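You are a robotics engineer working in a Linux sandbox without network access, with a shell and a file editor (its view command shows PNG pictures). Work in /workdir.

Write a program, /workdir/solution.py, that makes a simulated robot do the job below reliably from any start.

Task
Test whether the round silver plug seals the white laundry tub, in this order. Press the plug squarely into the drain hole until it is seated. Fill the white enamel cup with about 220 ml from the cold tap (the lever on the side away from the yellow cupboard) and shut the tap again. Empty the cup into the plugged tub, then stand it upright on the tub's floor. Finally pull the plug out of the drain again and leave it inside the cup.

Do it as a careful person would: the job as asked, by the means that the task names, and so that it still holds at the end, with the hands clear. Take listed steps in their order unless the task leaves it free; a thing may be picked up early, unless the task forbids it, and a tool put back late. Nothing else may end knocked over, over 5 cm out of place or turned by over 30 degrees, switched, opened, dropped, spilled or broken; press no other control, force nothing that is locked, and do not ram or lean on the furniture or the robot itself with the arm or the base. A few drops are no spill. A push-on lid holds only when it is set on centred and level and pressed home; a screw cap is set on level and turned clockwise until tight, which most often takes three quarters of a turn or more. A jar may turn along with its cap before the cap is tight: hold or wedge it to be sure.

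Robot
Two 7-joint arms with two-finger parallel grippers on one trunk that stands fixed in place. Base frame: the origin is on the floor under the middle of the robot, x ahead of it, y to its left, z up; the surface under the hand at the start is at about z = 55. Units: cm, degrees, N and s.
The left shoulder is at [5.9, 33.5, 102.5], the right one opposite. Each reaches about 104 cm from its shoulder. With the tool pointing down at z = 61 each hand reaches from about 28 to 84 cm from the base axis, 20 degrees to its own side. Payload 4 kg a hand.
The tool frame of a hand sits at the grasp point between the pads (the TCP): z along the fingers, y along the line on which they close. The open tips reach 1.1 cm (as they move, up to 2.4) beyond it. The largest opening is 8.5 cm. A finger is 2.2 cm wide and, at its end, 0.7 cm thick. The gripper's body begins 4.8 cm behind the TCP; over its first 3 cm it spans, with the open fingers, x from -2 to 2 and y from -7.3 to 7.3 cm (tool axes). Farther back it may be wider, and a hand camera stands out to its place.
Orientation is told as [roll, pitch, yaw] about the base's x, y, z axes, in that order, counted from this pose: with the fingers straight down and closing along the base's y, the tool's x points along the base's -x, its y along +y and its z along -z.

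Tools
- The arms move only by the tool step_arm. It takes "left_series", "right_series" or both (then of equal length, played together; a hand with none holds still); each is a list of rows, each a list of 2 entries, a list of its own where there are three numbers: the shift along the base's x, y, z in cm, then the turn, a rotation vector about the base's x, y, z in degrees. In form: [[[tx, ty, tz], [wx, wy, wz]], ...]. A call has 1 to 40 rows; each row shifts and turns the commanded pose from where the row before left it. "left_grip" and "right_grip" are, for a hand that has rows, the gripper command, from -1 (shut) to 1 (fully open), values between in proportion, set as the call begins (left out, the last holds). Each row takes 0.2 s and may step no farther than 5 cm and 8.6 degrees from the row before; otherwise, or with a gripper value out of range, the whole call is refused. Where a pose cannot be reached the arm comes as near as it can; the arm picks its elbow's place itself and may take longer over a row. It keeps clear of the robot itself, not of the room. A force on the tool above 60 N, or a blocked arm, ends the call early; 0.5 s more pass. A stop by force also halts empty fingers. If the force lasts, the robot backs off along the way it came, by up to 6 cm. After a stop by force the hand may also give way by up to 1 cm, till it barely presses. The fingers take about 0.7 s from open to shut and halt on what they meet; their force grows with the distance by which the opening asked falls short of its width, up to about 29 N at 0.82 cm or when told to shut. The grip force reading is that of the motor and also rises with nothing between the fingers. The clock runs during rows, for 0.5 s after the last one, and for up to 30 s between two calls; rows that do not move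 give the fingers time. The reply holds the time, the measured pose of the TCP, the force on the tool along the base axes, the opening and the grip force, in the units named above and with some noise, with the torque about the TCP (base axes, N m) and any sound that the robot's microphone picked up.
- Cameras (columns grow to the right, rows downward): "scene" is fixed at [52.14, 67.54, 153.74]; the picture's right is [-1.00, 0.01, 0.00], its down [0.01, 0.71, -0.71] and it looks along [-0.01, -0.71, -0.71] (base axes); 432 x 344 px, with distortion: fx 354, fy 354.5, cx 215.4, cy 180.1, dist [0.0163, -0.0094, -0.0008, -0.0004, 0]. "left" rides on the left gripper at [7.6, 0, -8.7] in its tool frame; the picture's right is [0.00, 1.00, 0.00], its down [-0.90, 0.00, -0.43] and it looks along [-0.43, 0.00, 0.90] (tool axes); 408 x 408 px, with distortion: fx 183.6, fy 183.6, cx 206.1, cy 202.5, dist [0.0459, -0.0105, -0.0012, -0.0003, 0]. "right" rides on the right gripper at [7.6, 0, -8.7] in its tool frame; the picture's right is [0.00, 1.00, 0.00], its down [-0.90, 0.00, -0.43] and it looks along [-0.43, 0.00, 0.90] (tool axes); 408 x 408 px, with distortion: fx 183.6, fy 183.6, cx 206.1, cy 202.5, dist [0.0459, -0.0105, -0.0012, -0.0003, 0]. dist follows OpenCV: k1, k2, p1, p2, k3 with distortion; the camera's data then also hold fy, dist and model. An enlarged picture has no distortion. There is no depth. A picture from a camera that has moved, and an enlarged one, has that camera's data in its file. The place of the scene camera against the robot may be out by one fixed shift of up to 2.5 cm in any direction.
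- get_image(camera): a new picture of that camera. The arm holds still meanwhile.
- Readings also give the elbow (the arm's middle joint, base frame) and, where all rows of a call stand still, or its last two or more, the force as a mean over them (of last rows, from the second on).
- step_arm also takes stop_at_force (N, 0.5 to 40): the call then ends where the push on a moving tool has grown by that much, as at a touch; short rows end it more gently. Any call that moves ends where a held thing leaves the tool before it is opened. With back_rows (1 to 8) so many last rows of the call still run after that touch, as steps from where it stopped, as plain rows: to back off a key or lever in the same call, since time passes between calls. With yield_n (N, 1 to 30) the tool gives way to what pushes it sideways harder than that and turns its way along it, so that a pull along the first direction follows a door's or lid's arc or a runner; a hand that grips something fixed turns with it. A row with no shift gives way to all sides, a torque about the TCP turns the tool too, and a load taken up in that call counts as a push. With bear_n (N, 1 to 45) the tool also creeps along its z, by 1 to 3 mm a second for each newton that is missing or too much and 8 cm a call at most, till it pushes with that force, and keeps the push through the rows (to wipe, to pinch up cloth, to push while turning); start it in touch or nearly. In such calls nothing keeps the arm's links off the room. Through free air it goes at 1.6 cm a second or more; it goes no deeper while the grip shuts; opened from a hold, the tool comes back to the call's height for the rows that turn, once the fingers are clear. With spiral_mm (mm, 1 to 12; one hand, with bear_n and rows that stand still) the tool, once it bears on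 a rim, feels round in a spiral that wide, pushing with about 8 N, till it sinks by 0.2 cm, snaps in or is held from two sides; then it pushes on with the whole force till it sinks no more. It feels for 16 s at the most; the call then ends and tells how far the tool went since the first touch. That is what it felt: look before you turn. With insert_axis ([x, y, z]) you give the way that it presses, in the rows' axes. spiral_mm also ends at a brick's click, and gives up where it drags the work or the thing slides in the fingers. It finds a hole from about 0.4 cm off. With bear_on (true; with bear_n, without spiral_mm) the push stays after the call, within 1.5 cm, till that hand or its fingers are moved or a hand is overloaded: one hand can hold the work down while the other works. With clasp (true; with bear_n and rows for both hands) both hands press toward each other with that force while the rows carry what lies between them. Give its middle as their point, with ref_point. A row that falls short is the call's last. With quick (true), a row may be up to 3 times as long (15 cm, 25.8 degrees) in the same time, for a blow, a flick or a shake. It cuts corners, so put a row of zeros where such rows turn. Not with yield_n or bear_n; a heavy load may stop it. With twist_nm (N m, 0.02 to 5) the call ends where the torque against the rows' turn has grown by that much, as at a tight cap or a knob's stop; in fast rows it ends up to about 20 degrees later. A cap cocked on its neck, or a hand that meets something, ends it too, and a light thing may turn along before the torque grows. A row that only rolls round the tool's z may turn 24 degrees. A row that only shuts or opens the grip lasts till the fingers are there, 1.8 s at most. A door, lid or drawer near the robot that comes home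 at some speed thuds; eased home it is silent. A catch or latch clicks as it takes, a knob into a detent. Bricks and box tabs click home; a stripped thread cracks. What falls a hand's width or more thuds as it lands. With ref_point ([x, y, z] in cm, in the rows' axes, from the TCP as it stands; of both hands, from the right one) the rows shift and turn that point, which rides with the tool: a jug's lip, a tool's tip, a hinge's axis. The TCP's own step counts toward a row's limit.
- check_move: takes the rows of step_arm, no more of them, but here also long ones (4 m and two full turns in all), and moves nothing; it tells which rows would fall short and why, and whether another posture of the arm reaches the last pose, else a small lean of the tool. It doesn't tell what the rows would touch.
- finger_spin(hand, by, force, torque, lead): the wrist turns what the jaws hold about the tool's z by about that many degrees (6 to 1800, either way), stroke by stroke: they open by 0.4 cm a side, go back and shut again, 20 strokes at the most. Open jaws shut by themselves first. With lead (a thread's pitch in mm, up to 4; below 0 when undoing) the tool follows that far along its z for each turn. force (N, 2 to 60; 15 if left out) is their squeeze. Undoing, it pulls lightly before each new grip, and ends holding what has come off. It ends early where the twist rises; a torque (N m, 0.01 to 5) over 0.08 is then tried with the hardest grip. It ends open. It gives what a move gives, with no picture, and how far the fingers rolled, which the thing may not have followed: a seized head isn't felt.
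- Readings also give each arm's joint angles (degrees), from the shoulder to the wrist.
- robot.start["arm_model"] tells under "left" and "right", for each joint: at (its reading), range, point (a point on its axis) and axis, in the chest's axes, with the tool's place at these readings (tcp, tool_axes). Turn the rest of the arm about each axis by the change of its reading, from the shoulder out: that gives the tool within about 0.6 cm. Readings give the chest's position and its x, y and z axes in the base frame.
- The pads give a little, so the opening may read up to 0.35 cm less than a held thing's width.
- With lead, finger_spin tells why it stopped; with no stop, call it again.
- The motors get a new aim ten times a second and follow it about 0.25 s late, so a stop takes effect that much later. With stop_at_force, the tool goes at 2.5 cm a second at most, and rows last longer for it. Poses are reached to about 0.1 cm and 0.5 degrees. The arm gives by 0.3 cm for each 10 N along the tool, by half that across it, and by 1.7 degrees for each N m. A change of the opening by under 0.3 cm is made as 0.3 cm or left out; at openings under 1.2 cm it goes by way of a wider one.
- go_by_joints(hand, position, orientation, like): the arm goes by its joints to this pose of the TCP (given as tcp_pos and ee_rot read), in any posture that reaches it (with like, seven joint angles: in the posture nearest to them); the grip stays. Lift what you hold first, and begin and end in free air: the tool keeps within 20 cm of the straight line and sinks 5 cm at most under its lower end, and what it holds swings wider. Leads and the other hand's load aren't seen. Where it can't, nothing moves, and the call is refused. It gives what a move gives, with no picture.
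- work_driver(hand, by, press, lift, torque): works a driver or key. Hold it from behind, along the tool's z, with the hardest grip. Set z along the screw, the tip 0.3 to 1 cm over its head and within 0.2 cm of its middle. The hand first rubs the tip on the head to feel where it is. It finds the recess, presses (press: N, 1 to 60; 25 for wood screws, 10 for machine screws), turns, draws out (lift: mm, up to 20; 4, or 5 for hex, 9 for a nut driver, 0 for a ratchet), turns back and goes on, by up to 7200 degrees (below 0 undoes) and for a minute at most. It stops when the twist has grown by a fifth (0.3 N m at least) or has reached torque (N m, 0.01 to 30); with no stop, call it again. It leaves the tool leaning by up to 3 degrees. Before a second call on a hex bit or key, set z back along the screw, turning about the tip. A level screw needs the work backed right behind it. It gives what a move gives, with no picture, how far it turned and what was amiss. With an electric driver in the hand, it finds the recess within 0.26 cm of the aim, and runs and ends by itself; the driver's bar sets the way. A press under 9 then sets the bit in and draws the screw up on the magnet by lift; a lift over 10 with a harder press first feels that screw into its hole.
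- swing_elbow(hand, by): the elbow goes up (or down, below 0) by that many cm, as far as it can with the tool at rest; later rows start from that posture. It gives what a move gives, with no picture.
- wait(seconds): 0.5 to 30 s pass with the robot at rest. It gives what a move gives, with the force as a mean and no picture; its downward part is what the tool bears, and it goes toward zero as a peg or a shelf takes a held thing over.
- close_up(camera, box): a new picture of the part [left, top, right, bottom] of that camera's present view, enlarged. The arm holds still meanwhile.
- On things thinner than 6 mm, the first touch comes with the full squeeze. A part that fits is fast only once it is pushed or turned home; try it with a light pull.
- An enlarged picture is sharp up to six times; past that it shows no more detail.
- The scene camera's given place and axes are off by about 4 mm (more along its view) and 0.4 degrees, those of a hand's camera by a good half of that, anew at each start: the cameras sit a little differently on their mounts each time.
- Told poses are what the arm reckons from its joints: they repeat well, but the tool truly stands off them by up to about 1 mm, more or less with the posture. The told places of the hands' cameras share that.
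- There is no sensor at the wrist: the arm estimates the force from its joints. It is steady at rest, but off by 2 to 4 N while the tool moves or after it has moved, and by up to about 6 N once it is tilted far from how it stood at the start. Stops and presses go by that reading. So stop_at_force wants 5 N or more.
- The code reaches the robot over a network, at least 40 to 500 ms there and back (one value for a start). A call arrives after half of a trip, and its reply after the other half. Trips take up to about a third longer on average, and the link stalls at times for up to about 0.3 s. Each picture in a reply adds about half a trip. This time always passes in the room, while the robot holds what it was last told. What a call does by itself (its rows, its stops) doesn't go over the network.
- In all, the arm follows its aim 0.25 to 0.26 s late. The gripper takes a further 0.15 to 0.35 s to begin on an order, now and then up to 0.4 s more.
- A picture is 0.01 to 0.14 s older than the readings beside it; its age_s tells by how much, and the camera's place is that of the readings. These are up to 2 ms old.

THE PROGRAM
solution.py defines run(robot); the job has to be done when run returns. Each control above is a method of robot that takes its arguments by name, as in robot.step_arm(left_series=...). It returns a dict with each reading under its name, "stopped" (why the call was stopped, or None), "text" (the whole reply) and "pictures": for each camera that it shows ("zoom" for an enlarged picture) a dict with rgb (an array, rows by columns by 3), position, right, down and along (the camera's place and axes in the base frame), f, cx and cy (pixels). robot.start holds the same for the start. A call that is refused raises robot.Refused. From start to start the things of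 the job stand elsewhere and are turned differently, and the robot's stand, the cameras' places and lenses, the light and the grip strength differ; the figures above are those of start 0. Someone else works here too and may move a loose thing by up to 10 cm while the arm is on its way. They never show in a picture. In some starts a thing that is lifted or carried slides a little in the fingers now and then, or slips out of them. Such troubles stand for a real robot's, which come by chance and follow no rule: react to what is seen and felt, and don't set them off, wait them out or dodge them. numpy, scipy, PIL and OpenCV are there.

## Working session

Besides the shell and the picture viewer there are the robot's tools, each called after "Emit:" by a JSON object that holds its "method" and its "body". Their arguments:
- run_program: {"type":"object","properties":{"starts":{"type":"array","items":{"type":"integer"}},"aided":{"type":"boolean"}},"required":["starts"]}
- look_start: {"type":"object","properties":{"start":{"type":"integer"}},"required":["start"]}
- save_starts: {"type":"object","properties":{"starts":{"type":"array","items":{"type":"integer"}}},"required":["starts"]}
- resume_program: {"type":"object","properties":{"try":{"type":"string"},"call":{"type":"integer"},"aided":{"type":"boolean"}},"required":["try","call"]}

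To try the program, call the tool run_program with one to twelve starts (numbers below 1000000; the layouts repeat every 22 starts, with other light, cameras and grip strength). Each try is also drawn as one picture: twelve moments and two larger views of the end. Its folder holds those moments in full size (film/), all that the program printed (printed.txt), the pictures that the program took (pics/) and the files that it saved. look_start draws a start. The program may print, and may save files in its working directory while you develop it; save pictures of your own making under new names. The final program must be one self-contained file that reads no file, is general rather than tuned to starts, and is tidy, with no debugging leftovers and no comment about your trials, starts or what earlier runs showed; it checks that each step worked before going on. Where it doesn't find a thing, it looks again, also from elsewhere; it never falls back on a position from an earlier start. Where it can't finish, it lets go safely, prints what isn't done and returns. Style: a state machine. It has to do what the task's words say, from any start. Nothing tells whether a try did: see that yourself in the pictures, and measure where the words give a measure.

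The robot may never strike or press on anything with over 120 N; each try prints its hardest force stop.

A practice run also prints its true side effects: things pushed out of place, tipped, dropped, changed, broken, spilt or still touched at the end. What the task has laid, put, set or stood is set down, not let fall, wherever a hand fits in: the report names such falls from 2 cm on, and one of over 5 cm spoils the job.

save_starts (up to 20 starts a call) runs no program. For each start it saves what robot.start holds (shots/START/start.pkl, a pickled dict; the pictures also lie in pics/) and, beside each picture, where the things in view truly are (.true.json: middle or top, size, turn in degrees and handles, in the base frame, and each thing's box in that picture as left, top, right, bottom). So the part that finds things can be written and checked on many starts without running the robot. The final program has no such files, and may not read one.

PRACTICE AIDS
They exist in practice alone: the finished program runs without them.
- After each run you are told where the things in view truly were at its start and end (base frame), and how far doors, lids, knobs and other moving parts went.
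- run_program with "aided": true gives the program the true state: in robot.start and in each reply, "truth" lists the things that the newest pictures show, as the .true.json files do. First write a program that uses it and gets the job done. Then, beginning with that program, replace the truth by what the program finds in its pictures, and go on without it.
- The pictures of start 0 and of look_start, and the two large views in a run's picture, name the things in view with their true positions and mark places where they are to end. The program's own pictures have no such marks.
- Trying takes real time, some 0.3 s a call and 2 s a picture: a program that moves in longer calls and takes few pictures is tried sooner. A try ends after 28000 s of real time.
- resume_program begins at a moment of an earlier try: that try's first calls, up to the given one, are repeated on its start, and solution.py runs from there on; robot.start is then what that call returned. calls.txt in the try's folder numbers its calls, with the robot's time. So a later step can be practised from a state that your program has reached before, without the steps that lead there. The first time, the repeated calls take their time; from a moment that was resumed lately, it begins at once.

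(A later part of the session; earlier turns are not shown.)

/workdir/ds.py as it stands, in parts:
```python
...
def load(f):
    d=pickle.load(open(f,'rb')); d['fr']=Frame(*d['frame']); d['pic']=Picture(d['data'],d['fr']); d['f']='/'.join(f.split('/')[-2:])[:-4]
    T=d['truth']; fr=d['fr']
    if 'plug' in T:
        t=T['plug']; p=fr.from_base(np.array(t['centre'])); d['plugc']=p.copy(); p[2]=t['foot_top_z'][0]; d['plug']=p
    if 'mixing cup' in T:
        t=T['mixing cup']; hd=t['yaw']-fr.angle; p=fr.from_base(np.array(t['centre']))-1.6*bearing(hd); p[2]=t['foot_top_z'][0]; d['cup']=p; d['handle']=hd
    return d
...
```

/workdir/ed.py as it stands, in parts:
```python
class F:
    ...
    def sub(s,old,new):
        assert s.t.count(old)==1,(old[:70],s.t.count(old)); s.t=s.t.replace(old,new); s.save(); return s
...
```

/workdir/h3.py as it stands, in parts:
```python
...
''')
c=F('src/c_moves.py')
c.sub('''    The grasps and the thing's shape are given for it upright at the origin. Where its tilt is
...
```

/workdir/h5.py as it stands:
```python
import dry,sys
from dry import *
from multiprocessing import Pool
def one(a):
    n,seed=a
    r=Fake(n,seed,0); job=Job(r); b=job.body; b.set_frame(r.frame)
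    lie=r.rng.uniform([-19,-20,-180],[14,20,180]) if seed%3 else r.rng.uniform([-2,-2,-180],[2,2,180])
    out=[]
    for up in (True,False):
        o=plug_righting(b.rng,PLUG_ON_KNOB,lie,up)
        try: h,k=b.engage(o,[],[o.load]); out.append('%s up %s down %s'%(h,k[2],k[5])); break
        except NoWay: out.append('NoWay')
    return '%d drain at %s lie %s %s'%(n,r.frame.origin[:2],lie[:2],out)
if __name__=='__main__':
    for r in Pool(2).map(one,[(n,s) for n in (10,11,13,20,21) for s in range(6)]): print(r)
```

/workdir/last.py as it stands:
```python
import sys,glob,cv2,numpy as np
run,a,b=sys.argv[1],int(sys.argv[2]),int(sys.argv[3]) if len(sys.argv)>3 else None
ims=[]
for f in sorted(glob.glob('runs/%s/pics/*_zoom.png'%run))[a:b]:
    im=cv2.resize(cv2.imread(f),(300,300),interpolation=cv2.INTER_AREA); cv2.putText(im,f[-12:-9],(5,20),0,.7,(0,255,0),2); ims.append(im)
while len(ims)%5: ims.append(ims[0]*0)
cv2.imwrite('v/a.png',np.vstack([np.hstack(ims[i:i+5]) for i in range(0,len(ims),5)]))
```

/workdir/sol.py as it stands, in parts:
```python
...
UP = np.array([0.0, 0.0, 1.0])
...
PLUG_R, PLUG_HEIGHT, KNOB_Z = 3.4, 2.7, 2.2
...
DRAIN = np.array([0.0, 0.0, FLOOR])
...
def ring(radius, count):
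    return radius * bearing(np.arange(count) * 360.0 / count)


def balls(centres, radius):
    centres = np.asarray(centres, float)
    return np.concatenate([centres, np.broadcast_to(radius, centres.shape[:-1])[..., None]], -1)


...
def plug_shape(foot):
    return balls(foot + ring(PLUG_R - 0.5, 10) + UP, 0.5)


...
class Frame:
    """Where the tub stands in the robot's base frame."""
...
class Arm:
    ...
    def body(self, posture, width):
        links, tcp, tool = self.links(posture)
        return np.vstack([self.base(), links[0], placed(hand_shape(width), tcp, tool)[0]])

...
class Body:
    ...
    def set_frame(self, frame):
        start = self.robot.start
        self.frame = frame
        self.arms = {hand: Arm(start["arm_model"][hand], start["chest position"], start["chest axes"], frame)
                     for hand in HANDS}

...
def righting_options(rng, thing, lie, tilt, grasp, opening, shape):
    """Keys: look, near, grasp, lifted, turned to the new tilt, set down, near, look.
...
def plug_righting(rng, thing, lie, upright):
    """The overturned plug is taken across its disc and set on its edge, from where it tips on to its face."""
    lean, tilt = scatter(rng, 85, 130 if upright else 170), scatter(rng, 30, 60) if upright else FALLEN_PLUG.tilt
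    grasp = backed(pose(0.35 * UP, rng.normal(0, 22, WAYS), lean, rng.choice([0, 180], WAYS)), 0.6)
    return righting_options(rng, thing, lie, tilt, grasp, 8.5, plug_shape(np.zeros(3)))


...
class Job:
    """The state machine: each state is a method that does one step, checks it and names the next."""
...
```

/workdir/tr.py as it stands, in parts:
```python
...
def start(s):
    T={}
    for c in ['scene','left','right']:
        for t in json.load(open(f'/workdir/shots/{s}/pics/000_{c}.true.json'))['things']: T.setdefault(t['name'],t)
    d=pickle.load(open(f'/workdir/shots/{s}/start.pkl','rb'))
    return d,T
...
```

```bash
cd /workdir && cat > h8.py <<'EOF'
from ed import F
c=F('src/c_moves.py')
c.sub('''    return righting_options(rng, thing, lie, tilt, grasp, 8.5, plug_shape(np.zeros(3)))''',
'''    disc = balls(ring(PLUG_R - 1.2, 10) + 0.6 * UP, 0.3)    # small enough to be clear of the floor at any tilt
    return righting_options(rng, thing, lie, tilt, grasp, 8.5, disc)''')
EOF
python3 h8.py && python3 build.py && awk 'length>120' sol.py; time python3 h5.py
```

```text
10 drain at [71.4 -6.3] lie [-1.4  0.1] ['NoWay', 'left up [ -1.6   0.3  57.8 -49.   35.7  -0. ] down [   3.2    9.9   58.   -71.5   10.6 -113.6]']
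10 drain at [71.3 -6.1] lie [13.4 14. ] ['NoWay', 'right up [13.  13.9 57.8 13.6 41.4 -0. ] down [  2.3  13.9  58.  -36.5   3.9 -81.4]']
10 drain at [71.4 -6.3] lie [-11.1  14.3] ['NoWay', 'right up [-11.1  13.9  57.8  81.4  35.7  -0. ] down [   3.2    9.9   58.   -71.5   10.6 -113.6]']
10 drain at [71.4 -6.2] lie [-1.6 -0.1] ['NoWay', 'left up [ -1.8   0.1  57.9 -40.8  31.7  -0. ] down [   7.3    9.5   58.   -89.7   12.1 -134. ]']
10 drain at [71.7 -6.2] lie [  7.9 -15.8] ['NoWay', 'right up [  7.6 -15.7  57.8 -27.4  37.5  -0. ] down [ -2.3   9.1  58.  -28.7  13.1 -97.4]']
10 drain at [71.6 -6.2] lie [-17.   15.9] ['NoWay', 'left up [-16.7  15.9  57.9 175.4  30.2   0. ] down [  0.2  11.4  58.  256.1  10.9 172. ]']
11 drain at [64.6 -5.9] lie [-1.9 -1.4] ['NoWay', 'right up [ -1.9  -1.1  57.9 -92.   27.7   0. ] down [ -2.7  -8.8  58.   65.5  14.9 148.1]']
11 drain at [64.5 -6.1] lie [-16.3 -15.9] ['NoWay', 'right up [ -16.1  -15.5   57.7 -112.    49.2  180. ] down [ -0.9 -12.   58.  -40.8  11.8 222. ]']
11 drain at [64.4 -6.2] lie [-11.2   6.2] ['NoWay', 'right up [-11.2   5.9  57.9  88.   32.9  -0. ] down [  0.2   9.7  58.  211.3  11.8 127. ]']
11 drain at [64.8 -6.1] lie [ 0.2 -0.1] ['NoWay', 'right up [ -0.   -0.3  57.9  46.4  29.3 180. ] down [ -2.1   8.8  58.  225.2  12.9 330.9]']
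11 drain at [64.7 -6.4] lie [2.9 8.7] ['NoWay', 'right up [ 2.7  8.4 57.8 52.4 41.6 -0. ] down [  1.8  14.1  58.  -11.7   1.3 -60.6]']
11 drain at [64.7 -6. ] lie [-12.5  19.8] ['NoWay', 'right up [-12.4  19.4  57.8 114.1  43.9  -0. ] down [ 7.1 11.8 58.  59.9  3.  11.6]']
13 drain at [61.7 -0.6] lie [-1.  -1.7] ['NoWay', 'right up [ -1.2  -1.6  57.9 -16.8  27.1  -0. ] down [  4.6  -8.4  58.  117.   15.2 151.3]']
13 drain at [61.4 -0.2] lie [-4.2  8.5] ['NoWay', 'left up [  -4.2    8.2   57.9   91.2   31.9 -180. ] down [  0.3   9.   58.  209.4  13.6 -55.2]']
13 drain at [61.2  0.1] lie [12.  13.5] ['NoWay', 'left up [ 11.7  13.3  57.8  33.9  42.1 180. ] down [ -2.6   9.4  58.  134.2   8.  257.4]']
13 drain at [61.5 -0. ] lie [-1.2  0.8] ['NoWay', 'left up [ -1.4   1.   57.9 -51.5  29.2   0. ] down [   0.7   10.8   58.  -148.9   14.3 -220.5]']
13 drain at [61.4  0.1] lie [ 0.5 18.3] ['NoWay', 'left up [ 0.4 18.  57.8 74.4 42.  -0. ] down [  7.1  12.1  58.  -32.1   8.  -78.5]']
13 drain at [61.2 -0.3] lie [-12.1  -3.7] ['NoWay', 'right up [-12.1  -3.5  57.9 -84.4  28.7  -0. ] down [   2.7   -8.7   58.  -233.9   14.2 -215.7]']
20 drain at [56.2 -4.8] lie [ 0.1 -0.4] ['NoWay', 'right up [  0.   -0.1  57.9 -74.1  26.  180. ] down [   1.3  -11.2   58.  -205.6   15.3   14.3]']
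20 drain at [56.6 -5.1] lie [  4.3 -16.4] ['NoWay', 'right up [  4.1 -16.2  57.8 -54.2  34.6  -0. ] down [   2.   -10.6   58.  -186.9    7.8 -142.4]']
20 drain at [56.6 -5. ] lie [ 4.7 -6.7] ['NoWay', 'right up [  4.5  -6.4  57.8 -43.5  40.5  -0. ] down [ -1.  -12.2  58.   44.2   6.5  90.8]']
20 drain at [56.  -4.8] lie [-1.9  1.7] ['NoWay', 'left up [-2.1  1.4 57.9 57.3 29.   0. ] down [ -0.9  10.8  58.  194.8  15.5 133.1]']
20 drain at [56.5 -5. ] lie [-17.1  16.3] ['NoWay', 'right up [-16.9  16.   57.8 123.   44.8   0. ] down [ 1.7 13.1 58.  54.3  3.9 11.8]']
20 drain at [56.2 -5.1] lie [-4.1 -1.2] ['NoWay', 'left up [ -4.3  -1.4  57.9  43.9  22.1 180. ] down [ -1.3   9.   58.  213.4  19.1 347.6]']
21 drain at [55.1 41.6] lie [-1.6  0.5] ['NoWay', 'left up [ -1.8   0.3  57.9  52.2  29.9 180. ] down [   7.1    9.6   58.  -107.8   12.2   28.2]']
21 drain at [55.3 41.6] lie [-13.2  18.1] ['NoWay', 'left up [-13.2  17.7  57.8  95.5  44.1  -0. ] down [-2.1  9.4 58.  81.6  3.1  3.5]']
21 drain at [55.  41.2] lie [-8.5  5. ] ['NoWay', 'left up [ -8.4   4.8  57.9 112.6  29.    0. ] down [ -0.9  10.8  58.  194.8  15.5 133.1]']
21 drain at [55.3 41.2] lie [-1.6 -1.3] ['NoWay', 'left up [  -1.4   -1.    57.9 -126.8   27.7    0. ] down [  -2.7   -8.8   58.  -294.5   14.9 -211.9]']
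21 drain at [55.  41.4] lie [5.3 3.4] ['NoWay', 'left up [  5.1   3.3  57.9  30.4  22.1 180. ] down [  -1.3    9.    58.  -146.6   19.1  -12.4]']
21 drain at [55.6 41.2] lie [ 4.9 -4.1] ['NoWay', 'left up [ 4.6 -4.3 57.9 31.  30.5 -0. ] down [   5.5    7.5   58.  -100.    14.4 -129.4]']
real	0m41.666s
user	1m19.188s
sys	0m0.326s
```

```bash
cd /workdir && grep -n -E "DROP|STATE" runs/049_start164/log.txt | sed -n 1,14p | cut -c1-150; grep -E "STATE" runs/049_start174/log.txt | sed -n 6,12p | cut -c1-150;  grep -E "STATE" runs/049_start175/log.txt | sed -n 6,12p | cut -c1-150; sed -n 101,106p runs/049_start164/calls.txt; grep -h "plug hole" runs/049_start164/*.txt | head -2 | cut -c1-200
cat > res4.py <<'EOF'
"""resume harness for the tries 049_start164/174/175: the tub's frame is given, the state machine goes on from stow_plug"""
import sys,pickle; sys.path.insert(0,'/workdir')
import dev, sol
from sol import *
FR=eval(open('/workdir/res4_cfg.txt').read())
def run(robot):
    s0=pickle.load(open('/workdir/shots/0/start.pkl','rb'))
    for k in('arm_model','chest position','chest axes'):
        if k not in robot.start: robot.start[k]=s0[k]
    robot.start['pictures']=dict(s0['pictures'],**robot.start.get('pictures',{}))
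    fr=FR[min(FR,key=lambda t:abs(t-robot.start['clock']))]
    def find_tub(job):
        job.body.set_frame(Frame(*fr)); job.plug_hint=DRAIN; job.pours=1
        return 'stow_plug'
    Job.find_tub=find_tub
    sol.run(robot)
EOF
```

```text
1:STATE find_tub t0 #0 ('plug', array([78., 21., 86.]), 0) ('cup', array([ 65.86, -29.74,  55.  ]), 0)
4:STATE survey t0 #0 ('plug', array([23.68, 14.76, 86.  ]), 0) ('cup', array([-20.78, -12.54,  55.  ]), 0)
10:STATE place_plug t23 #11 ('plug', array([23.47, 14.84, 86.  ]), 0) ('cup', array([-21.03, -12.39,  55.  ]), 0)
42:STATE place_plug t111 #51 ('plug', array([ 0.05,  0.09, 55.  ]), 0) ('cup', array([-21.03, -12.39,  55.  ]), 0)
57:STATE stow_plug t158 #73 ('plug', array([ 0.05,  0.09, 55.  ]), 0) ('cup', array([-9.76, 10.63, 55.  ]), 0)
68:DROP at 10.1 from the cup now (array([-3.27,  3.7 , 55.  ]), np.float64(-105.07737599999999), 0, 84) cup [-9.81 10.89 55.  ] n 84 w 0.0
70:STATE recover t182 #84 ('plug', array([-3.27,  3.7 , 55.  ]), 0) ('cup', array([-9.76, 10.63, 55.  ]), 0)
73:STATE stow_plug t189 #86 ('plug', array([-3.27,  3.7 , 55.  ]), 0) ('cup', array([-9.76, 10.63, 55.  ]), 0)
87:DROP at 6.6 from the cup now (array([-3.2 ,  4.48, 56.3 ]), np.float64(-171.077376), 180, 101) cup [-9.81 10.89 55.  ] n 101 w 0.0
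89:STATE recover t217 #101 ('plug', array([-3.2 ,  4.48, 56.3 ]), 180) ('cup', array([-9.76, 10.63, 55.  ]), 0)
92:STATE stow_plug t224 #103 ('plug', array([-3.2 ,  4.48, 56.3 ]), 180) ('cup', array([-9.76, 10.63, 55.  ]), 0)
142:STATE recover t308 #155 ('plug', array([-3.2 ,  4.48, 56.3 ]), 180) ('cup', array([-11.67, -10.32,  55.  ]), 0)
143:STATE stow_plug t308 #155 ('plug', array([-3.2 ,  4.48, 56.3 ]), 180) ('cup', array([-11.67, -10.32,  55.  ]), 0)
189:STATE recover t408 #212 ('plug', array([ 12.4 , -11.59,  56.3 ]), 180) ('cup', array([-11.67, -10.32,  55.  ]), 0)
STATE stow_plug t157 #73 ('plug', array([-0.06,  0.02, 55.  ]), 0) ('cup', array([ -8.93, -10.67,  55.  ]), 0)
STATE recover t183 #84 ('plug', array([-3.67, -3.96, 55.  ]), 0) ('cup', array([ -8.93, -10.67,  55.  ]), 0)
STATE stow_plug t190 #86 ('plug', array([-3.67, -3.96, 55.  ]), 0) ('cup', array([ -8.93, -10.67,  55.  ]), 0)
STATE recover t223 #103 ('plug', array([-0.66, -0.07, 56.7 ]), 140) ('cup', array([ -8.93, -10.67,  55.  ]), 0)
STATE stow_plug t230 #105 ('plug', array([-0.66, -0.07, 56.7 ]), 140) ('cup', array([ -8.93, -10.67,  55.  ]), 0)
STATE recover t335 #161 ('plug', array([-0.66, -0.07, 56.7 ]), 140) ('cup', array([-6.3 , 13.91, 55.  ]), 0)
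STATE stow_plug t335 #161 ('plug', array([-0.66, -0.07, 56.7 ]), 140) ('cup', array([-6.3 , 13.91, 55.  ]), 0)
STATE stow_plug t140 #70 ('plug', array([-0.06,  0.29, 55.  ]), 0) ('cup', array([-9.03,  9.35, 55.  ]), 0)
STATE recover t166 #82 ('plug', array([-0.66,  0.29, 55.  ]), 0) ('cup', array([-9.03,  9.35, 55.  ]), 0)
STATE stow_plug t172 #84 ('plug', array([-0.66,  0.29, 55.  ]), 0) ('cup', array([-9.03,  9.35, 55.  ]), 0)
STATE recover t200 #101 ('plug', array([ 0.74, -0.11, 56.3 ]), 180) ('cup', array([-9.03,  9.35, 55.  ]), 0)
STATE stow_plug t206 #103 ('plug', array([ 0.74, -0.11, 56.3 ]), 180) ('cup', array([-9.03,  9.35, 55.  ]), 0)
STATE recover t288 #157 ('plug', array([ 0.74, -0.11, 56.3 ]), 180) ('cup', array([ -5.02, -12.49,  55.  ]), 0)
STATE stow_plug t288 #157 ('plug', array([ 0.74, -0.11, 56.3 ]), 180) ('cup', array([ -5.02, -12.49,  55.  ]), 0)
101 217.4 s get_image
102 219.6 s step_arm
103 223.9 s step_arm
104 226.1 s step_arm
105 228.1 s go_by_joints
106 228.3 s close_up
```

```bash
cd /workdir && echo "{223.9:(71.6,-6.2,45.0),230.3:(56.3,-5.0,0.0),206.3:(55.0,41.3,90.0)}" > res4_cfg.txt && printf "import sys; sys.path.insert(0,'/workdir')\nfrom res4 import run\n" > solution.py
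```

```text
(no output)
```

Emit:
{"method": "resume_program", "body": {"try": "049_start175", "call": 103, "aided": true}}

```text
start 175: the program ran to its end; ended at 459 s after 145 calls; force stops 0; side effects: none; picture: runs/051_start175/film.png
truly, at the start (base frame, cm): plug middle [37.6, 65.5, 87.3], turned -99.0 degrees; laundry tub plug hole top [55.0, 41.3, 55.0], turned 0.0 degrees; mixing cup middle [46.9, 38.6, 59.0], turned -76.0 degrees; laundry tub middle [55.0, 44.4, 43.0], turned 0.0 degrees; laundry tub inside top [55.0, 38.3, 55.0], turned 0.0 degrees; tap spout middle [55.0, 60.7, 113.0], turned to 0.0 degrees (shut 0.0, open 60.0); hot tap middle [48.7, 68.5, 93.1], turned to 0.0 degrees (shut 0.0, open 85.0); cold tap middle [61.4, 68.5, 93.1], turned to -0.0 degrees (shut 0.0, open 85.0)
truly, at the end (base frame, cm): plug middle [46.0, 31.6, 56.7], turned -123.0 degrees; laundry tub plug hole top [55.0, 41.3, 55.0], turned 0.0 degrees; mixing cup middle [46.4, 30.5, 59.0], turned -62.0 degrees; laundry tub middle [55.0, 44.4, 43.0], turned 0.0 degrees; laundry tub inside top [55.0, 38.3, 55.0], turned 0.0 degrees; tap spout middle [55.0, 60.7, 113.0], turned to 0.0 degrees (shut 0.0, open 60.0)
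truly, parts that move: tap spout turns from 0 (shut) to 60 (open) degrees: 0 at the start, 0 to 0 on the way, 0 at the end; hot tap turns from 0 (shut) to 85 (open) degrees: 0 at the start, 0 to 0 on the way, 0 at the end; cold tap turns from 0 (shut) to 85 (open) degrees: -0 at the start, -0 to -0 on the way, -0 at the end
Setback in stow_plug: the plug had fallen over.
Setback in stow_plug: the plug had fallen over.
Done: the plug lies in the cup, which stands upright in the tub.
```

Emit:
{"method": "resume_program", "body": {"try": "049_start174", "call": 105, "aided": true}}

```text
start 174: the program ran to its end; ended at 450 s after 103 calls; force stops 0; side effects: none; picture: runs/052_start174/film.png
truly, at the start (base frame, cm): plug middle [84.9, 2.3, 87.3], turned -66.0 degrees; laundry tub plug hole top [56.3, -5.0, 55.0], turned -90.0 degrees; mixing cup middle [52.4, -16.2, 59.0], turned 146.0 degrees; laundry tub middle [59.5, -5.0, 43.0], turned -90.0 degrees; laundry tub inside top [53.3, -5.0, 55.0], turned -90.0 degrees; tap spout middle [75.7, -5.0, 113.0], turned to 0.0 degrees (shut 0.0, open 60.0)
truly, at the end (base frame, cm): plug middle [47.4, -15.9, 56.7], turned 151.0 degrees; laundry tub plug hole top [56.3, -5.0, 55.0], turned -90.0 degrees; mixing cup middle [45.9, -15.5, 59.0], turned 168.0 degrees; laundry tub middle [59.5, -5.0, 43.0], turned -90.0 degrees; laundry tub inside top [53.3, -5.0, 55.0], turned -90.0 degrees
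truly, parts that move: tap spout turns from 0 (shut) to 60 (open) degrees: 0 at the start, 0 to 0 on the way, 0 at the end; hot tap turns from 0 (shut) to 85 (open) degrees: 0 at the start, 0 to 0 on the way, -0 at the end; cold tap turns from 0 (shut) to 85 (open) degrees: -0 at the start, -0 to -0 on the way, -0 at the end
Setback in stow_plug: the plug is not where it was.
Setback in stow_plug: the plug had fallen over.
Done: the plug lies in the cup, which stands upright in the tub.
```

Emit:
{"method": "resume_program", "body": {"try": "049_start164", "call": 103, "aided": true}}

```text
start 164: the program ran to its end; ended at 676 s after 228 calls; force stops 0; side effects: none; picture: runs/053_start164/film.png
truly, at the start (base frame, cm): plug middle [78.0, 21.0, 87.3], turned -47.0 degrees; laundry tub plug hole top [71.6, -6.2, 55.0], turned -45.0 degrees; mixing cup middle [66.3, -28.2, 59.0], turned 74.0 degrees; laundry tub middle [73.9, -3.9, 43.0], turned -45.0 degrees; laundry tub inside top [69.5, -8.3, 55.0], turned -45.0 degrees
truly, at the end (base frame, cm): plug middle [68.1, -21.6, 56.7], turned -135.0 degrees; laundry tub plug hole top [71.6, -6.2, 55.0], turned -45.0 degrees; mixing cup middle [69.3, -22.5, 59.0], turned -30.0 degrees; laundry tub middle [73.9, -3.9, 43.0], turned -45.0 degrees; laundry tub inside top [69.5, -8.3, 55.0], turned -45.0 degrees
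truly, parts that move: hot tap turns from 0 (shut) to 85 (open) degrees: 0 at the start, 0 to 0 on the way, 0 at the end; tap spout turns from 0 (shut) to 60 (open) degrees: 0 at the start, 0 to 0 on the way, 0 at the end; cold tap turns from 0 (shut) to 85 (open) degrees: -0 at the start, -0 to -0 on the way, -0 at the end
Setback in stow_plug: the fallen plug was out of reach.
Setback in stow_plug: the plug had fallen over.
Setback in stow_plug: the plug had fallen over.
Setback in stow_plug: the plug did not touch down where it should.
Done: the plug lies in the cup, which stands upright in the tub.
```

```bash
cd /workdir && cp sol.py solution.py && cp sol.py solution_v8.py && grep -n -B22 -A22 "did not touch" runs/053_start164/log.txt | cut -c1-200
```

```text
201-   #180 t560 r [ 6.67  1.01 61.56] F [-0.  -1.3  0.2] w 2.05   
202-   #181 t561 r [ 6.6   0.82 61.42] F [-1.6 -1.6  1.7] w 2.05   
203-   #182 t565 r [-9.03  8.21 63.69] F [0.4 1.2 1.8] w 2.05   
204-   #183 t566 r [-9.14  8.26 63.55] F [ 0.2 -0.1  2. ] w 2.05   
205-  held plug #184 [-9.17  8.84 60.11] slid [-0.11 -0.18  0.25] err [-0.05 -0.14  0.21] true tilt 0
206-   #185 t568 r [-9.14  8.44 63.66] F [-0.4  0.1  1.5] w 2.05   
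207-   #186 t572 r [-9.07  8.39 58.68] F [-0.3  1.4  3.3] w 2.05 {'stop_at_force': 6} stopped in row 20 (right hand): the force on the tool changed by as much as was asked; the 
208-   #187 t574 r [-9.07  8.4  58.68] F [0.2 1.5 2.6] w 3.87   
209-   #188 t575 r [-9.1   8.42 59.06] F [-0.4  1.6  1.2] w 3.87   
210-   #189 t578 r [-9.32  3.07 68.75] F [0.6 0.6 0.8] w 3.87   
211-  spot plug #190 [-9.09  9.07 55.  ] q 0.62 OK err [-0.04  0.02  0.  ] tilt 0 
212-STATE stow_plug t578 #190 ('plug', array([-9.05,  9.05, 55.  ]), 0) ('cup', array([-13.71,  -8.5 ,  55.  ]), 0)
213-  engage stow_plug right #192 cpu 0.8 key [ -9.09   9.08  59.1  -70.72   0.03   0.  ] q [ 46.  66.  40.  75. 134. -56. -23.]
214-  spot plug #193 [-9.11  8.93 55.  ] q 0.59 OK err [-0.06 -0.12  0.  ] tilt 0 
215-   #194 t588 r [-9.06  8.92 59.  ] F [-0.9 -1.2  1.8] w 3.87 {'stop_at_force': 10}  
216-   #195 t590 r [-9.07  8.94 59.02] F [-0.8 -0.4  1.1] w 2.05   
217-   #196 t593 r [-9.13  8.89 68.63] F [ 0.5 -1.6 -0.8] w 2.05   
218-   #197 t597 r [-13.8  -8.6  68.5] F [-0.3  1.3 -1.2] w 2.05   
219-  held plug #198 [-13.95  -8.75  64.46] slid [-0.11 -0.17 -0.02] err [-0.09 -0.27 -0.14] true tilt 0
220-  spot cup #198 [-13.63  -8.61  55.  ] q 0.38 OK err [ 0.08 -0.11  0.  ] tilt 0 
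221-   #199 t598 r [-13.33  -8.38  68.63] F [-0.6 -0.1 -0.7] w 2.05   
222-   #200 t601 r [-13.34  -8.41  66.41] F [-0.  -0.6  0.3] w 2.05 {'stop_at_force': 6} stopped in row 10 (right hand): the force on the tool changed by as much as was asked; the 
223:SETBACK stow_plug the plug did not touch down where it should #200
224-STATE recover t601 #200 ('plug', array([-13.36,  -8.27,  62.1 ]), 5) ('cup', array([-13.57,  -8.35,  55.  ]), 0)
225-   #201 t606 r [-9.11  9.02 68.62] F [ 0.3 -2.   1.6] w 2.05   
226-   #202 t614 r [-9.01  9.01 59.02] F [-0.1 -0.7  1.3] w 2.0 {'stop_at_force': 6} stopped in row 36 (right hand): the force on the tool changed by as much as was asked; the 
227-   #203 t615 r [-9.09  9.04 58.99] F [ 0.3 -1.4  0.9] w 3.87   
228-   #204 t620 r [-9.11  9.03 67.98] F [-0.9 -1.2 -0.4] w 3.87 {'stop_at_force': 15}  
229-STATE stow_plug t620 #204 ('plug', array([-9.12,  9.12, 55.  ]), 0) ('cup', array([-13.57,  -8.35,  55.  ]), 0)
230-   #205 t622 r [-9.1   9.02 67.98] F [-0.9 -1.2 -0.4] w 1.47   
231-  engage take_view right #207 cpu 0.4 key [ -11.13   -9.26   92.68   55.15   16.64 -124.45] q [  17.   59.   46.   43.  126.  -95. -124.]
232-  SEEK plug #208 [-9.04  9.38 55.  ] q 0.39 OK err [0.08 0.26 0.  ] tilt 0 
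233-  spot plug #209 [-9.13  9.32 55.  ] q 0.57 OK err [-0.   0.2  0. ] tilt 0 
234-   #210 t633 r [-11.07  -9.25  92.67] F [-0.6 -1.3  0.5] w 3.76   
235-  engage stow_plug right #212 cpu 0.9 key [  -9.12    9.32   59.1  -140.83    0.13    0.  ] q [ 47.  66.  40.  75. 134. -55. -93.]
236-  spot plug #213 [-9.26  9.14 55.  ] q 0.57 OK err [-0.14  0.01  0.  ] tilt 0 
237-   #214 t642 r [-9.15  9.05 59.  ] F [-0.4 -0.8  0.8] w 3.76 {'stop_at_force': 10}  
238-   #215 t644 r [-9.19  9.09 59.01] F [-0.1 -1.1  0.1] w 2.0   
239-   #216 t646 r [-9.27  9.1  68.63] F [ 0.3 -1.   0. ] w 2.0   
240-   #217 t650 r [-13.6   -8.68  68.63] F [ 0.2 -0.5 -0.3] w 2.0   
241-  held plug #218 [-13.59  -8.47  64.84] slid [0.05 0.12 0.22] err [-0.01  0.01  0.34] true tilt 1
242-  spot cup #218 [-13.51  -8.44  55.  ] q 0.36 OK err [ 0.06 -0.09  0.  ] tilt 0 
243-   #219 t652 r [-13.63  -8.45  68.55] F [-0.  -1.  -0.3] w 2.0   
244-   #220 t658 r [-13.55  -8.54  60.83] F [-1.2 -0.1  2.5] w 2.0 {'stop_at_force': 6} stopped in row 28 (right hand): the force on the tool changed by as much as was asked; the 
245-   #221 t660 r [-13.54  -8.51  60.95] F [-0.6 -1.4  4. ] w 2.97   
```

Emit:
{"method": "run_program", "body": {"starts": [242,243,244,245,246,247,248,249,250,251,252,253]}}

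```text
start 242: the program ran to its end; ended at 404 s after 157 calls; force stops 0; side effects: none; picture: runs/054_start242/film.png
truly, at the start (base frame, cm): plug middle [77.6, 10.1, 87.3], turned -138.0 degrees; laundry tub plug hole top [51.3, 0.0, 55.0], turned -90.0 degrees; mixing cup middle [58.4, -10.9, 59.0], turned -158.0 degrees; laundry tub middle [54.4, 0.0, 43.0], turned -90.0 degrees; laundry tub inside top [48.3, 0.0, 55.0], turned -90.0 degrees; tap spout middle [70.7, 0.0, 113.0], turned to 0.0 degrees (shut 0.0, open 60.0)
truly, at the end (base frame, cm): plug middle [52.7, -12.4, 56.7], turned -132.0 degrees; laundry tub plug hole top [51.3, 0.0, 55.0], turned -90.0 degrees; mixing cup middle [52.2, -13.8, 59.0], turned -113.0 degrees; laundry tub middle [54.4, 0.0, 43.0], turned -90.0 degrees; laundry tub inside top [48.3, 0.0, 55.0], turned -90.0 degrees
truly, parts that move: tap spout turns from 0 (shut) to 60 (open) degrees: 0 at the start, 0 to 0 on the way, 0 at the end; hot tap turns from 0 (shut) to 85 (open) degrees: 0 at the start, 0 to 0 on the way, 0 at the end; cold tap turns from 0 (shut) to 85 (open) degrees: -0 at the start, -0 to 7.9 on the way, 0.1 at the end
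The cup holds about 223 ml.
Done: the plug lies in the cup, which stands upright in the tub.

start 243: the program ran to its end; ended at 1139 s after 660 calls; force stops 0; side effects: none; picture: runs/054_start243/film.png
truly, at the start (base frame, cm): plug middle [69.1, 25.5, 87.3], turned -122.0 degrees; laundry tub plug hole top [64.6, -6.2, 55.0], turned -45.0 degrees; mixing cup middle [76.8, -11.7, 59.0], turned 117.0 degrees; laundry tub middle [66.8, -3.9, 43.0], turned -45.0 degrees; laundry tub inside top [62.4, -8.3, 55.0], turned -45.0 degrees
truly, at the end (base frame, cm): plug middle [64.6, -6.3, 56.3], turned -111.0 degrees; laundry tub plug hole top [64.6, -6.2, 55.0], turned -45.0 degrees; mixing cup middle [76.8, -11.7, 59.0], turned 117.0 degrees; laundry tub middle [66.8, -3.9, 43.0], turned -45.0 degrees; laundry tub inside top [62.4, -8.3, 55.0], turned -45.0 degrees
truly, parts that move: tap spout turns from 0 (shut) to 60 (open) degrees: 0 at the start, 0 to 0 on the way, 0 at the end; cold tap turns from 0 (shut) to 85 (open) degrees: -0 at the start, -0 to -0 on the way, -0 at the end; hot tap turns from 0 (shut) to 85 (open) degrees: 0 at the start, 0 to 0 on the way, 0 at the end
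Not done: plug the drain; fill the cup; empty the cup into the plugged tub and stand it up; leave the plug in the cup, with the hands clear.

start 244: the program ran to its end; ended at 436 s after 193 calls; force stops 0; side effects: none; picture: runs/054_start244/film.png
truly, at the start (base frame, cm): plug middle [70.1, 35.1, 87.3], turned -165.0 degrees; laundry tub plug hole top [64.6, 0.9, 55.0], turned -45.0 degrees; mixing cup middle [63.5, 9.5, 59.0], turned 30.0 degrees; laundry tub middle [66.8, 3.1, 43.0], turned -45.0 degrees; laundry tub inside top [62.4, -1.2, 55.0], turned -45.0 degrees; tap spout middle [78.3, 14.6, 113.0], turned to 0.0 degrees (shut 0.0, open 60.0)
truly, at the end (base frame, cm): plug middle [63.4, 14.1, 56.7], turned -168.0 degrees; laundry tub plug hole top [64.6, 0.9, 55.0], turned -45.0 degrees; mixing cup middle [64.1, 15.5, 59.0], turned 71.0 degrees; laundry tub middle [66.8, 3.1, 43.0], turned -45.0 degrees; laundry tub inside top [62.4, -1.2, 55.0], turned -45.0 degrees
truly, parts that move: tap spout turns from 0 (shut) to 60 (open) degrees: 0 at the start, 0 to 0 on the way, 0 at the end; hot tap turns from 0 (shut) to 85 (open) degrees: 0 at the start, 0 to 0 on the way, 0 at the end; cold tap turns from 0 (shut) to 85 (open) degrees: -0 at the start, -0 to 7.4 on the way, 0.1 at the end
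The cup holds about 221 ml.
Done: the plug lies in the cup, which stands upright in the tub.

start 245: the program ran to its end; ended at 597 s after 245 calls; force stops 0; side effects: none; picture: runs/054_start245/film.png
truly, at the start (base frame, cm): plug middle [80.2, 12.9, 87.3], turned -152.0 degrees; laundry tub plug hole top [56.3, -5.0, 55.0], turned -90.0 degrees; mixing cup middle [68.0, -5.5, 59.0], turned -77.0 degrees; laundry tub middle [59.5, -5.0, 43.0], turned -90.0 degrees; laundry tub inside top [53.3, -5.0, 55.0], turned -90.0 degrees; tap spout middle [75.7, -5.0, 113.0], turned to 0.0 degrees (shut 0.0, open 60.0)
truly, at the end (base frame, cm): plug middle [49.5, -16.4, 56.7], turned -172.0 degrees; laundry tub plug hole top [56.3, -5.0, 55.0], turned -90.0 degrees; mixing cup middle [49.6, -17.9, 59.0], turned -93.0 degrees; laundry tub middle [59.5, -5.0, 43.0], turned -90.0 degrees; laundry tub inside top [53.3, -5.0, 55.0], turned -90.0 degrees
truly, parts that move: tap spout turns from 0 (shut) to 60 (open) degrees: 0 at the start, 0 to 0 on the way, -0 at the end; cold tap turns from 0 (shut) to 85 (open) degrees: -0 at the start, -0 to 8.4 on the way, 0 at the end; hot tap turns from 0 (shut) to 85 (open) degrees: 0 at the start, 0 to 0 on the way, 0 at the end
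Setback in place_plug: the fingers missed the plug.
The cup holds about 223 ml.
Setback in stow_plug: the right hand did not get through: stopped in row 9 (right hand): the held thing left the tool; the commanded pose is now the measured one.
Setback in stow_plug: the cup is not where it was.
Done: the plug lies in the cup, which stands upright in the tub.

start 246: the program ran to its end; ended at 495 s after 191 calls; force stops 0; side effects: none; picture: runs/054_start246/film.png
truly, at the start (base frame, cm): plug middle [70.7, 23.3, 87.3], turned 75.0 degrees; laundry tub plug hole top [64.6, -6.2, 55.0], turned -45.0 degrees; mixing cup middle [74.1, -14.2, 59.0], turned -84.0 degrees; laundry tub middle [66.8, -3.9, 43.0], turned -45.0 degrees; laundry tub inside top [62.4, -8.3, 55.0], turned -45.0 degrees; tap spout middle [78.3, 7.6, 113.0], turned to 0.0 degrees (shut 0.0, open 60.0)
truly, at the end (base frame, cm): plug middle [58.8, -20.8, 56.7], turned 61.0 degrees; laundry tub plug hole top [64.6, -6.2, 55.0], turned -45.0 degrees; mixing cup middle [58.5, -22.2, 59.0], turned -102.0 degrees; laundry tub middle [66.8, -3.9, 43.0], turned -45.0 degrees; laundry tub inside top [62.4, -8.3, 55.0], turned -45.0 degrees
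truly, parts that move: tap spout turns from 0 (shut) to 60 (open) degrees: 0 at the start, 0 to 0 on the way, 0 at the end; cold tap turns from 0 (shut) to 85 (open) degrees: -0 at the start, -0 to 6.9 on the way, 0 at the end; hot tap turns from 0 (shut) to 85 (open) degrees: 0 at the start, 0 to 0 on the way, 0 at the end
The cup holds about 221 ml.
Done: the plug lies in the cup, which stands upright in the tub.

start 247: the program ran to its end; ended at 445 s after 198 calls; force stops 0; side effects: none; picture: runs/054_start247/film.png
truly, at the start (base frame, cm): plug middle [80.4, 16.3, 87.3], turned 75.0 degrees; laundry tub plug hole top [51.3, 0.0, 55.0], turned -90.0 degrees; mixing cup middle [33.4, -17.9, 59.0], turned 81.0 degrees; laundry tub middle [54.4, 0.0, 43.0], turned -90.0 degrees; laundry tub inside top [48.3, 0.0, 55.0], turned -90.0 degrees
truly, at the end (base frame, cm): plug middle [58.8, -12.4, 56.7], turned 89.0 degrees; laundry tub plug hole top [51.3, 0.0, 55.0], turned -90.0 degrees; mixing cup middle [59.2, -10.9, 59.0], turned 82.0 degrees; laundry tub middle [54.4, 0.0, 43.0], turned -90.0 degrees; laundry tub inside top [48.3, 0.0, 55.0], turned -90.0 degrees
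truly, parts that move: tap spout turns from 0 (shut) to 60 (open) degrees: 0 at the start, 0 to 0 on the way, 0 at the end; cold tap turns from 0 (shut) to 85 (open) degrees: -0 at the start, -0 to 10.2 on the way, 0.1 at the end; hot tap turns from 0 (shut) to 85 (open) degrees: 0 at the start, 0 to 0 on the way, 0 at the end
Setback in place_cup: the cup is not where it was.
The cup holds about 223 ml.
Done: the plug lies in the cup, which stands upright in the tub.

start 248: the program ran to its end; ended at 417 s after 194 calls; force stops 0; side effects: none; picture: runs/054_start248/film.png
truly, at the start (base frame, cm): plug middle [78.0, 19.0, 87.3], turned 169.0 degrees; laundry tub plug hole top [64.6, -6.2, 55.0], turned -45.0 degrees; mixing cup middle [49.5, -14.1, 59.0], turned 145.0 degrees; laundry tub middle [66.8, -3.9, 43.0], turned -45.0 degrees; laundry tub inside top [62.4, -8.3, 55.0], turned -45.0 degrees
truly, at the end (base frame, cm): plug middle [52.6, -10.0, 56.7], turned 145.0 degrees; laundry tub plug hole top [64.6, -6.2, 55.0], turned -45.0 degrees; mixing cup middle [51.2, -9.4, 59.0], turned 157.0 degrees; laundry tub middle [66.8, -3.9, 43.0], turned -45.0 degrees; laundry tub inside top [62.4, -8.3, 55.0], turned -45.0 degrees
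truly, parts that move: tap spout turns from 0 (shut) to 60 (open) degrees: 0 at the start, 0 to 0 on the way, 0 at the end; hot tap turns from 0 (shut) to 85 (open) degrees: 0 at the start, 0 to 0 on the way, 0 at the end; cold tap turns from 0 (shut) to 85 (open) degrees: -0 at the start, -0 to 9.6 on the way, 0 at the end
Setback in place_cup: the fingers missed the cup.
The cup holds about 221 ml.
Done: the plug lies in the cup, which stands upright in the tub.

start 249: the program ran to its end; ended at 457 s after 165 calls; force stops 0; side effects: none; picture: runs/054_start249/film.png
truly, at the start (base frame, cm): plug middle [80.5, 26.3, 87.3], turned 21.0 degrees; laundry tub plug hole top [68.1, -2.6, 55.0], turned -45.0 degrees; mixing cup middle [71.1, -23.9, 59.0], turned -162.0 degrees; laundry tub middle [70.3, -0.4, 43.0], turned -45.0 degrees; laundry tub inside top [66.0, -4.7, 55.0], turned -45.0 degrees
truly, at the end (base frame, cm): plug middle [61.0, -17.3, 56.7], turned 2.0 degrees; laundry tub plug hole top [68.1, -2.6, 55.0], turned -45.0 degrees; mixing cup middle [59.8, -18.1, 59.0], turned -142.0 degrees; laundry tub middle [70.3, -0.4, 43.0], turned -45.0 degrees; laundry tub inside top [66.0, -4.7, 55.0], turned -45.0 degrees
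truly, parts that move: tap spout turns from 0 (shut) to 60 (open) degrees: 0 at the start, 0 to 0 on the way, 0 at the end; hot tap turns from 0 (shut) to 85 (open) degrees: 0 at the start, 0 to 0 on the way, 0 at the end; cold tap turns from 0 (shut) to 85 (open) degrees: -0 at the start, -0 to 8.2 on the way, 0 at the end
The cup holds about 223 ml.
Done: the plug lies in the cup, which stands upright in the tub.

start 250: the program ran to its end; ended at 416 s after 174 calls; force stops 0; side effects: none; picture: runs/054_start250/film.png
truly, at the start (base frame, cm): plug middle [73.5, 22.8, 87.3], turned -33.0 degrees; laundry tub plug hole top [64.6, -6.2, 55.0], turned -45.0 degrees; mixing cup middle [64.6, -16.8, 59.0], turned 39.0 degrees; laundry tub middle [66.8, -3.9, 43.0], turned -45.0 degrees; laundry tub inside top [62.4, -8.3, 55.0], turned -45.0 degrees
truly, at the end (base frame, cm): plug middle [51.1, -3.6, 56.7], turned -31.0 degrees; laundry tub plug hole top [64.6, -6.2, 55.0], turned -45.0 degrees; mixing cup middle [49.8, -2.7, 59.0], turned 157.0 degrees; laundry tub middle [66.8, -3.9, 43.0], turned -45.0 degrees; laundry tub inside top [62.4, -8.3, 55.0], turned -45.0 degrees
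truly, parts that move: tap spout turns from 0 (shut) to 60 (open) degrees: 0 at the start, 0 to 0 on the way, -0 at the end; hot tap turns from 0 (shut) to 85 (open) degrees: 0 at the start, 0 to 0 on the way, 0 at the end; cold tap turns from 0 (shut) to 85 (open) degrees: -0 at the start, -0 to 8.7 on the way, 0 at the end
The cup holds about 228 ml.
Done: the plug lies in the cup, which stands upright in the tub.

start 251: the program ran to its end; ended at 578 s after 221 calls; force stops 0; side effects: none; picture: runs/054_start251/film.png
truly, at the start (base frame, cm): plug middle [72.4, 20.1, 87.3], turned 125.0 degrees; laundry tub plug hole top [64.6, -6.2, 55.0], turned -45.0 degrees; mixing cup middle [73.3, -5.0, 59.0], turned -93.0 degrees; laundry tub middle [66.8, -3.9, 43.0], turned -45.0 degrees; laundry tub inside top [62.4, -8.3, 55.0], turned -45.0 degrees
truly, at the end (base frame, cm): plug middle [54.3, 4.8, 56.7], turned 129.0 degrees; laundry tub plug hole top [64.6, -6.2, 55.0], turned -45.0 degrees; mixing cup middle [55.7, 5.4, 59.0], turned 27.0 degrees; laundry tub middle [66.8, -3.9, 43.0], turned -45.0 degrees; laundry tub inside top [62.4, -8.3, 55.0], turned -45.0 degrees
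truly, parts that move: tap spout turns from 0 (shut) to 60 (open) degrees: 0 at the start, 0 to 0 on the way, -0 at the end; hot tap turns from 0 (shut) to 85 (open) degrees: 0 at the start, 0 to 0 on the way, 0 at the end; cold tap turns from 0 (shut) to 85 (open) degrees: -0 at the start, -0 to 8.3 on the way, 0.1 at the end
Setback in press_plug: the plug is not seated.
The cup holds about 228 ml.
Setback in stow_plug: the right hand did not get through: stopped in row 7 (right hand): the held thing left the tool; the commanded pose is now the measured one.
Done: the plug lies in the cup, which stands upright in the tub.

start 252: the program ran to its end; ended at 455 s after 174 calls; force stops 0; side effects: none; picture: runs/054_start252/film.png
truly, at the start (base frame, cm): plug middle [78.0, 21.0, 87.3], turned -47.0 degrees; laundry tub plug hole top [71.6, -6.2, 55.0], turned -45.0 degrees; mixing cup middle [66.3, -28.2, 59.0], turned 74.0 degrees; laundry tub middle [73.9, -3.9, 43.0], turned -45.0 degrees; laundry tub inside top [69.5, -8.3, 55.0], turned -45.0 degrees
truly, at the end (base frame, cm): plug middle [67.6, -20.5, 56.7], turned -42.0 degrees; laundry tub plug hole top [71.6, -6.2, 55.0], turned -45.0 degrees; mixing cup middle [66.4, -19.4, 59.0], turned 139.0 degrees; laundry tub middle [73.9, -3.9, 43.0], turned -45.0 degrees; laundry tub inside top [69.5, -8.3, 55.0], turned -45.0 degrees
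truly, parts that move: tap spout turns from 0 (shut) to 60 (open) degrees: 0 at the start, 0 to 0 on the way, 0 at the end; hot tap turns from 0 (shut) to 85 (open) degrees: 0 at the start, 0 to 0 on the way, 0 at the end; cold tap turns from 0 (shut) to 85 (open) degrees: -0 at the start, -0 to 8.7 on the way, 0.1 at the end
The cup holds about 225 ml.
Done: the plug lies in the cup, which stands upright in the tub.

start 253: the program ran to its end; ended at 539 s after 209 calls; force stops 0; side effects: none; picture: runs/054_start253/film.png
truly, at the start (base frame, cm): plug middle [65.9, 27.6, 87.3], turned 175.0 degrees; laundry tub plug hole top [64.6, -6.2, 55.0], turned -45.0 degrees; mixing cup middle [53.4, -21.5, 59.0], turned -47.0 degrees; laundry tub middle [66.8, -3.9, 43.0], turned -45.0 degrees; laundry tub inside top [62.4, -8.3, 55.0], turned -45.0 degrees; tap spout middle [78.3, 7.6, 113.0], turned to 0.0 degrees (shut 0.0, open 60.0)
truly, at the end (base frame, cm): plug middle [53.2, -0.8, 56.7], turned 159.0 degrees; laundry tub plug hole top [64.6, -6.2, 55.0], turned -45.0 degrees; mixing cup middle [51.8, -0.6, 59.0], turned 169.0 degrees; laundry tub middle [66.8, -3.9, 43.0], turned -45.0 degrees; laundry tub inside top [62.4, -8.3, 55.0], turned -45.0 degrees
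truly, parts that move: tap spout turns from 0 (shut) to 60 (open) degrees: 0 at the start, 0 to 0 on the way, 0 at the end; hot tap turns from 0 (shut) to 85 (open) degrees: 0 at the start, 0 to 0 on the way, 0 at the end; cold tap turns from 0 (shut) to 85 (open) degrees: -0 at the start, -0 to 8.2 on the way, 0.1 at the end
The cup holds about 221 ml.
Setback in stow_plug: the right hand did not get through: stopped in row 6 (right hand): the held thing left the tool; the commanded pose is now the measured one.
Done: the plug lies in the cup, which stands upright in the tub.
```

```bash
cd /workdir && cut -d' ' -f1,4 runs/054_start243/calls.txt | sed -n 1,110p | tr '\n' ' ' | sed 's/go_by_joints/J/g;s/step_arm/S/g;s/close_up/C/g'; python3 last.py 054_start243 0 25; ls runs/054_start243/pics | grep zoom.png | head -30 | tr '\n' ' '; cat runs/054_start243/pics/$(ls runs/054_start243/pics | grep zoom.json | head -1)
```

```text
1 J 2 J 3 S 4 J 5 J 6 C 7 C 8 C 9 J 10 J 11 C 12 C 13 J 14 C 15 C 16 J 17 J 18 J 19 J 20 S 21 J 22 J 23 C 24 S 25 S 26 S 27 S 28 S 29 S 30 S 31 C 32 S 33 S 34 S 35 S 36 S 37 S 38 S 39 S 40 S 41 S 42 C 43 J 44 J 45 J 46 J 47 S 48 J 49 J 50 J 51 J 52 C 53 S 54 J 55 J 56 C 57 S 58 S 59 S 60 S 61 S 62 S 63 S 64 C 65 S 66 S 67 S 68 S 69 S 70 S 71 S 72 S 73 S 74 S 75 C 76 J 77 C 78 S 79 S 80 S 81 S 82 S 83 S 84 S 85 C 86 S 87 S 88 S 89 S 90 S 91 S 92 S 93 S 94 S 95 C 96 J 97 C 98 S 99 S 100 S 101 S 102 S 103 S 104 S 105 C 106 S 107 S 108 S 109 S 110 S 008_zoom.png 009_zoom.png 010_zoom.png 014_zoom.png 015_zoom.png 018_zoom.png 019_zoom.png 030_zoom.png 041_zoom.png 055_zoom.png 068_zoom.png 073_zoom.png 083_zoom.png 096_zoom.png 099_zoom.png 108_zoom.png 120_zoom.png 122_zoom.png 131_zoom.png 144_zoom.png 146_zoom.png 155_zoom.png 167_zoom.png 170_zoom.png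 178_zoom.png 191_zoom.png 193_zoom.png 202_zoom.png 213_zoom.png 215_zoom.png {"position": [53.82, -13.48, 102.39], "right": [0.1184, 0.9802, 0.1589], "down": [0.8715, -0.1793, 0.4565], "along": [0.4759, 0.0844, -0.8755], "f": 190.7, "cx": 205.7, "cy": 201.7, "age_s": 0.102}
```

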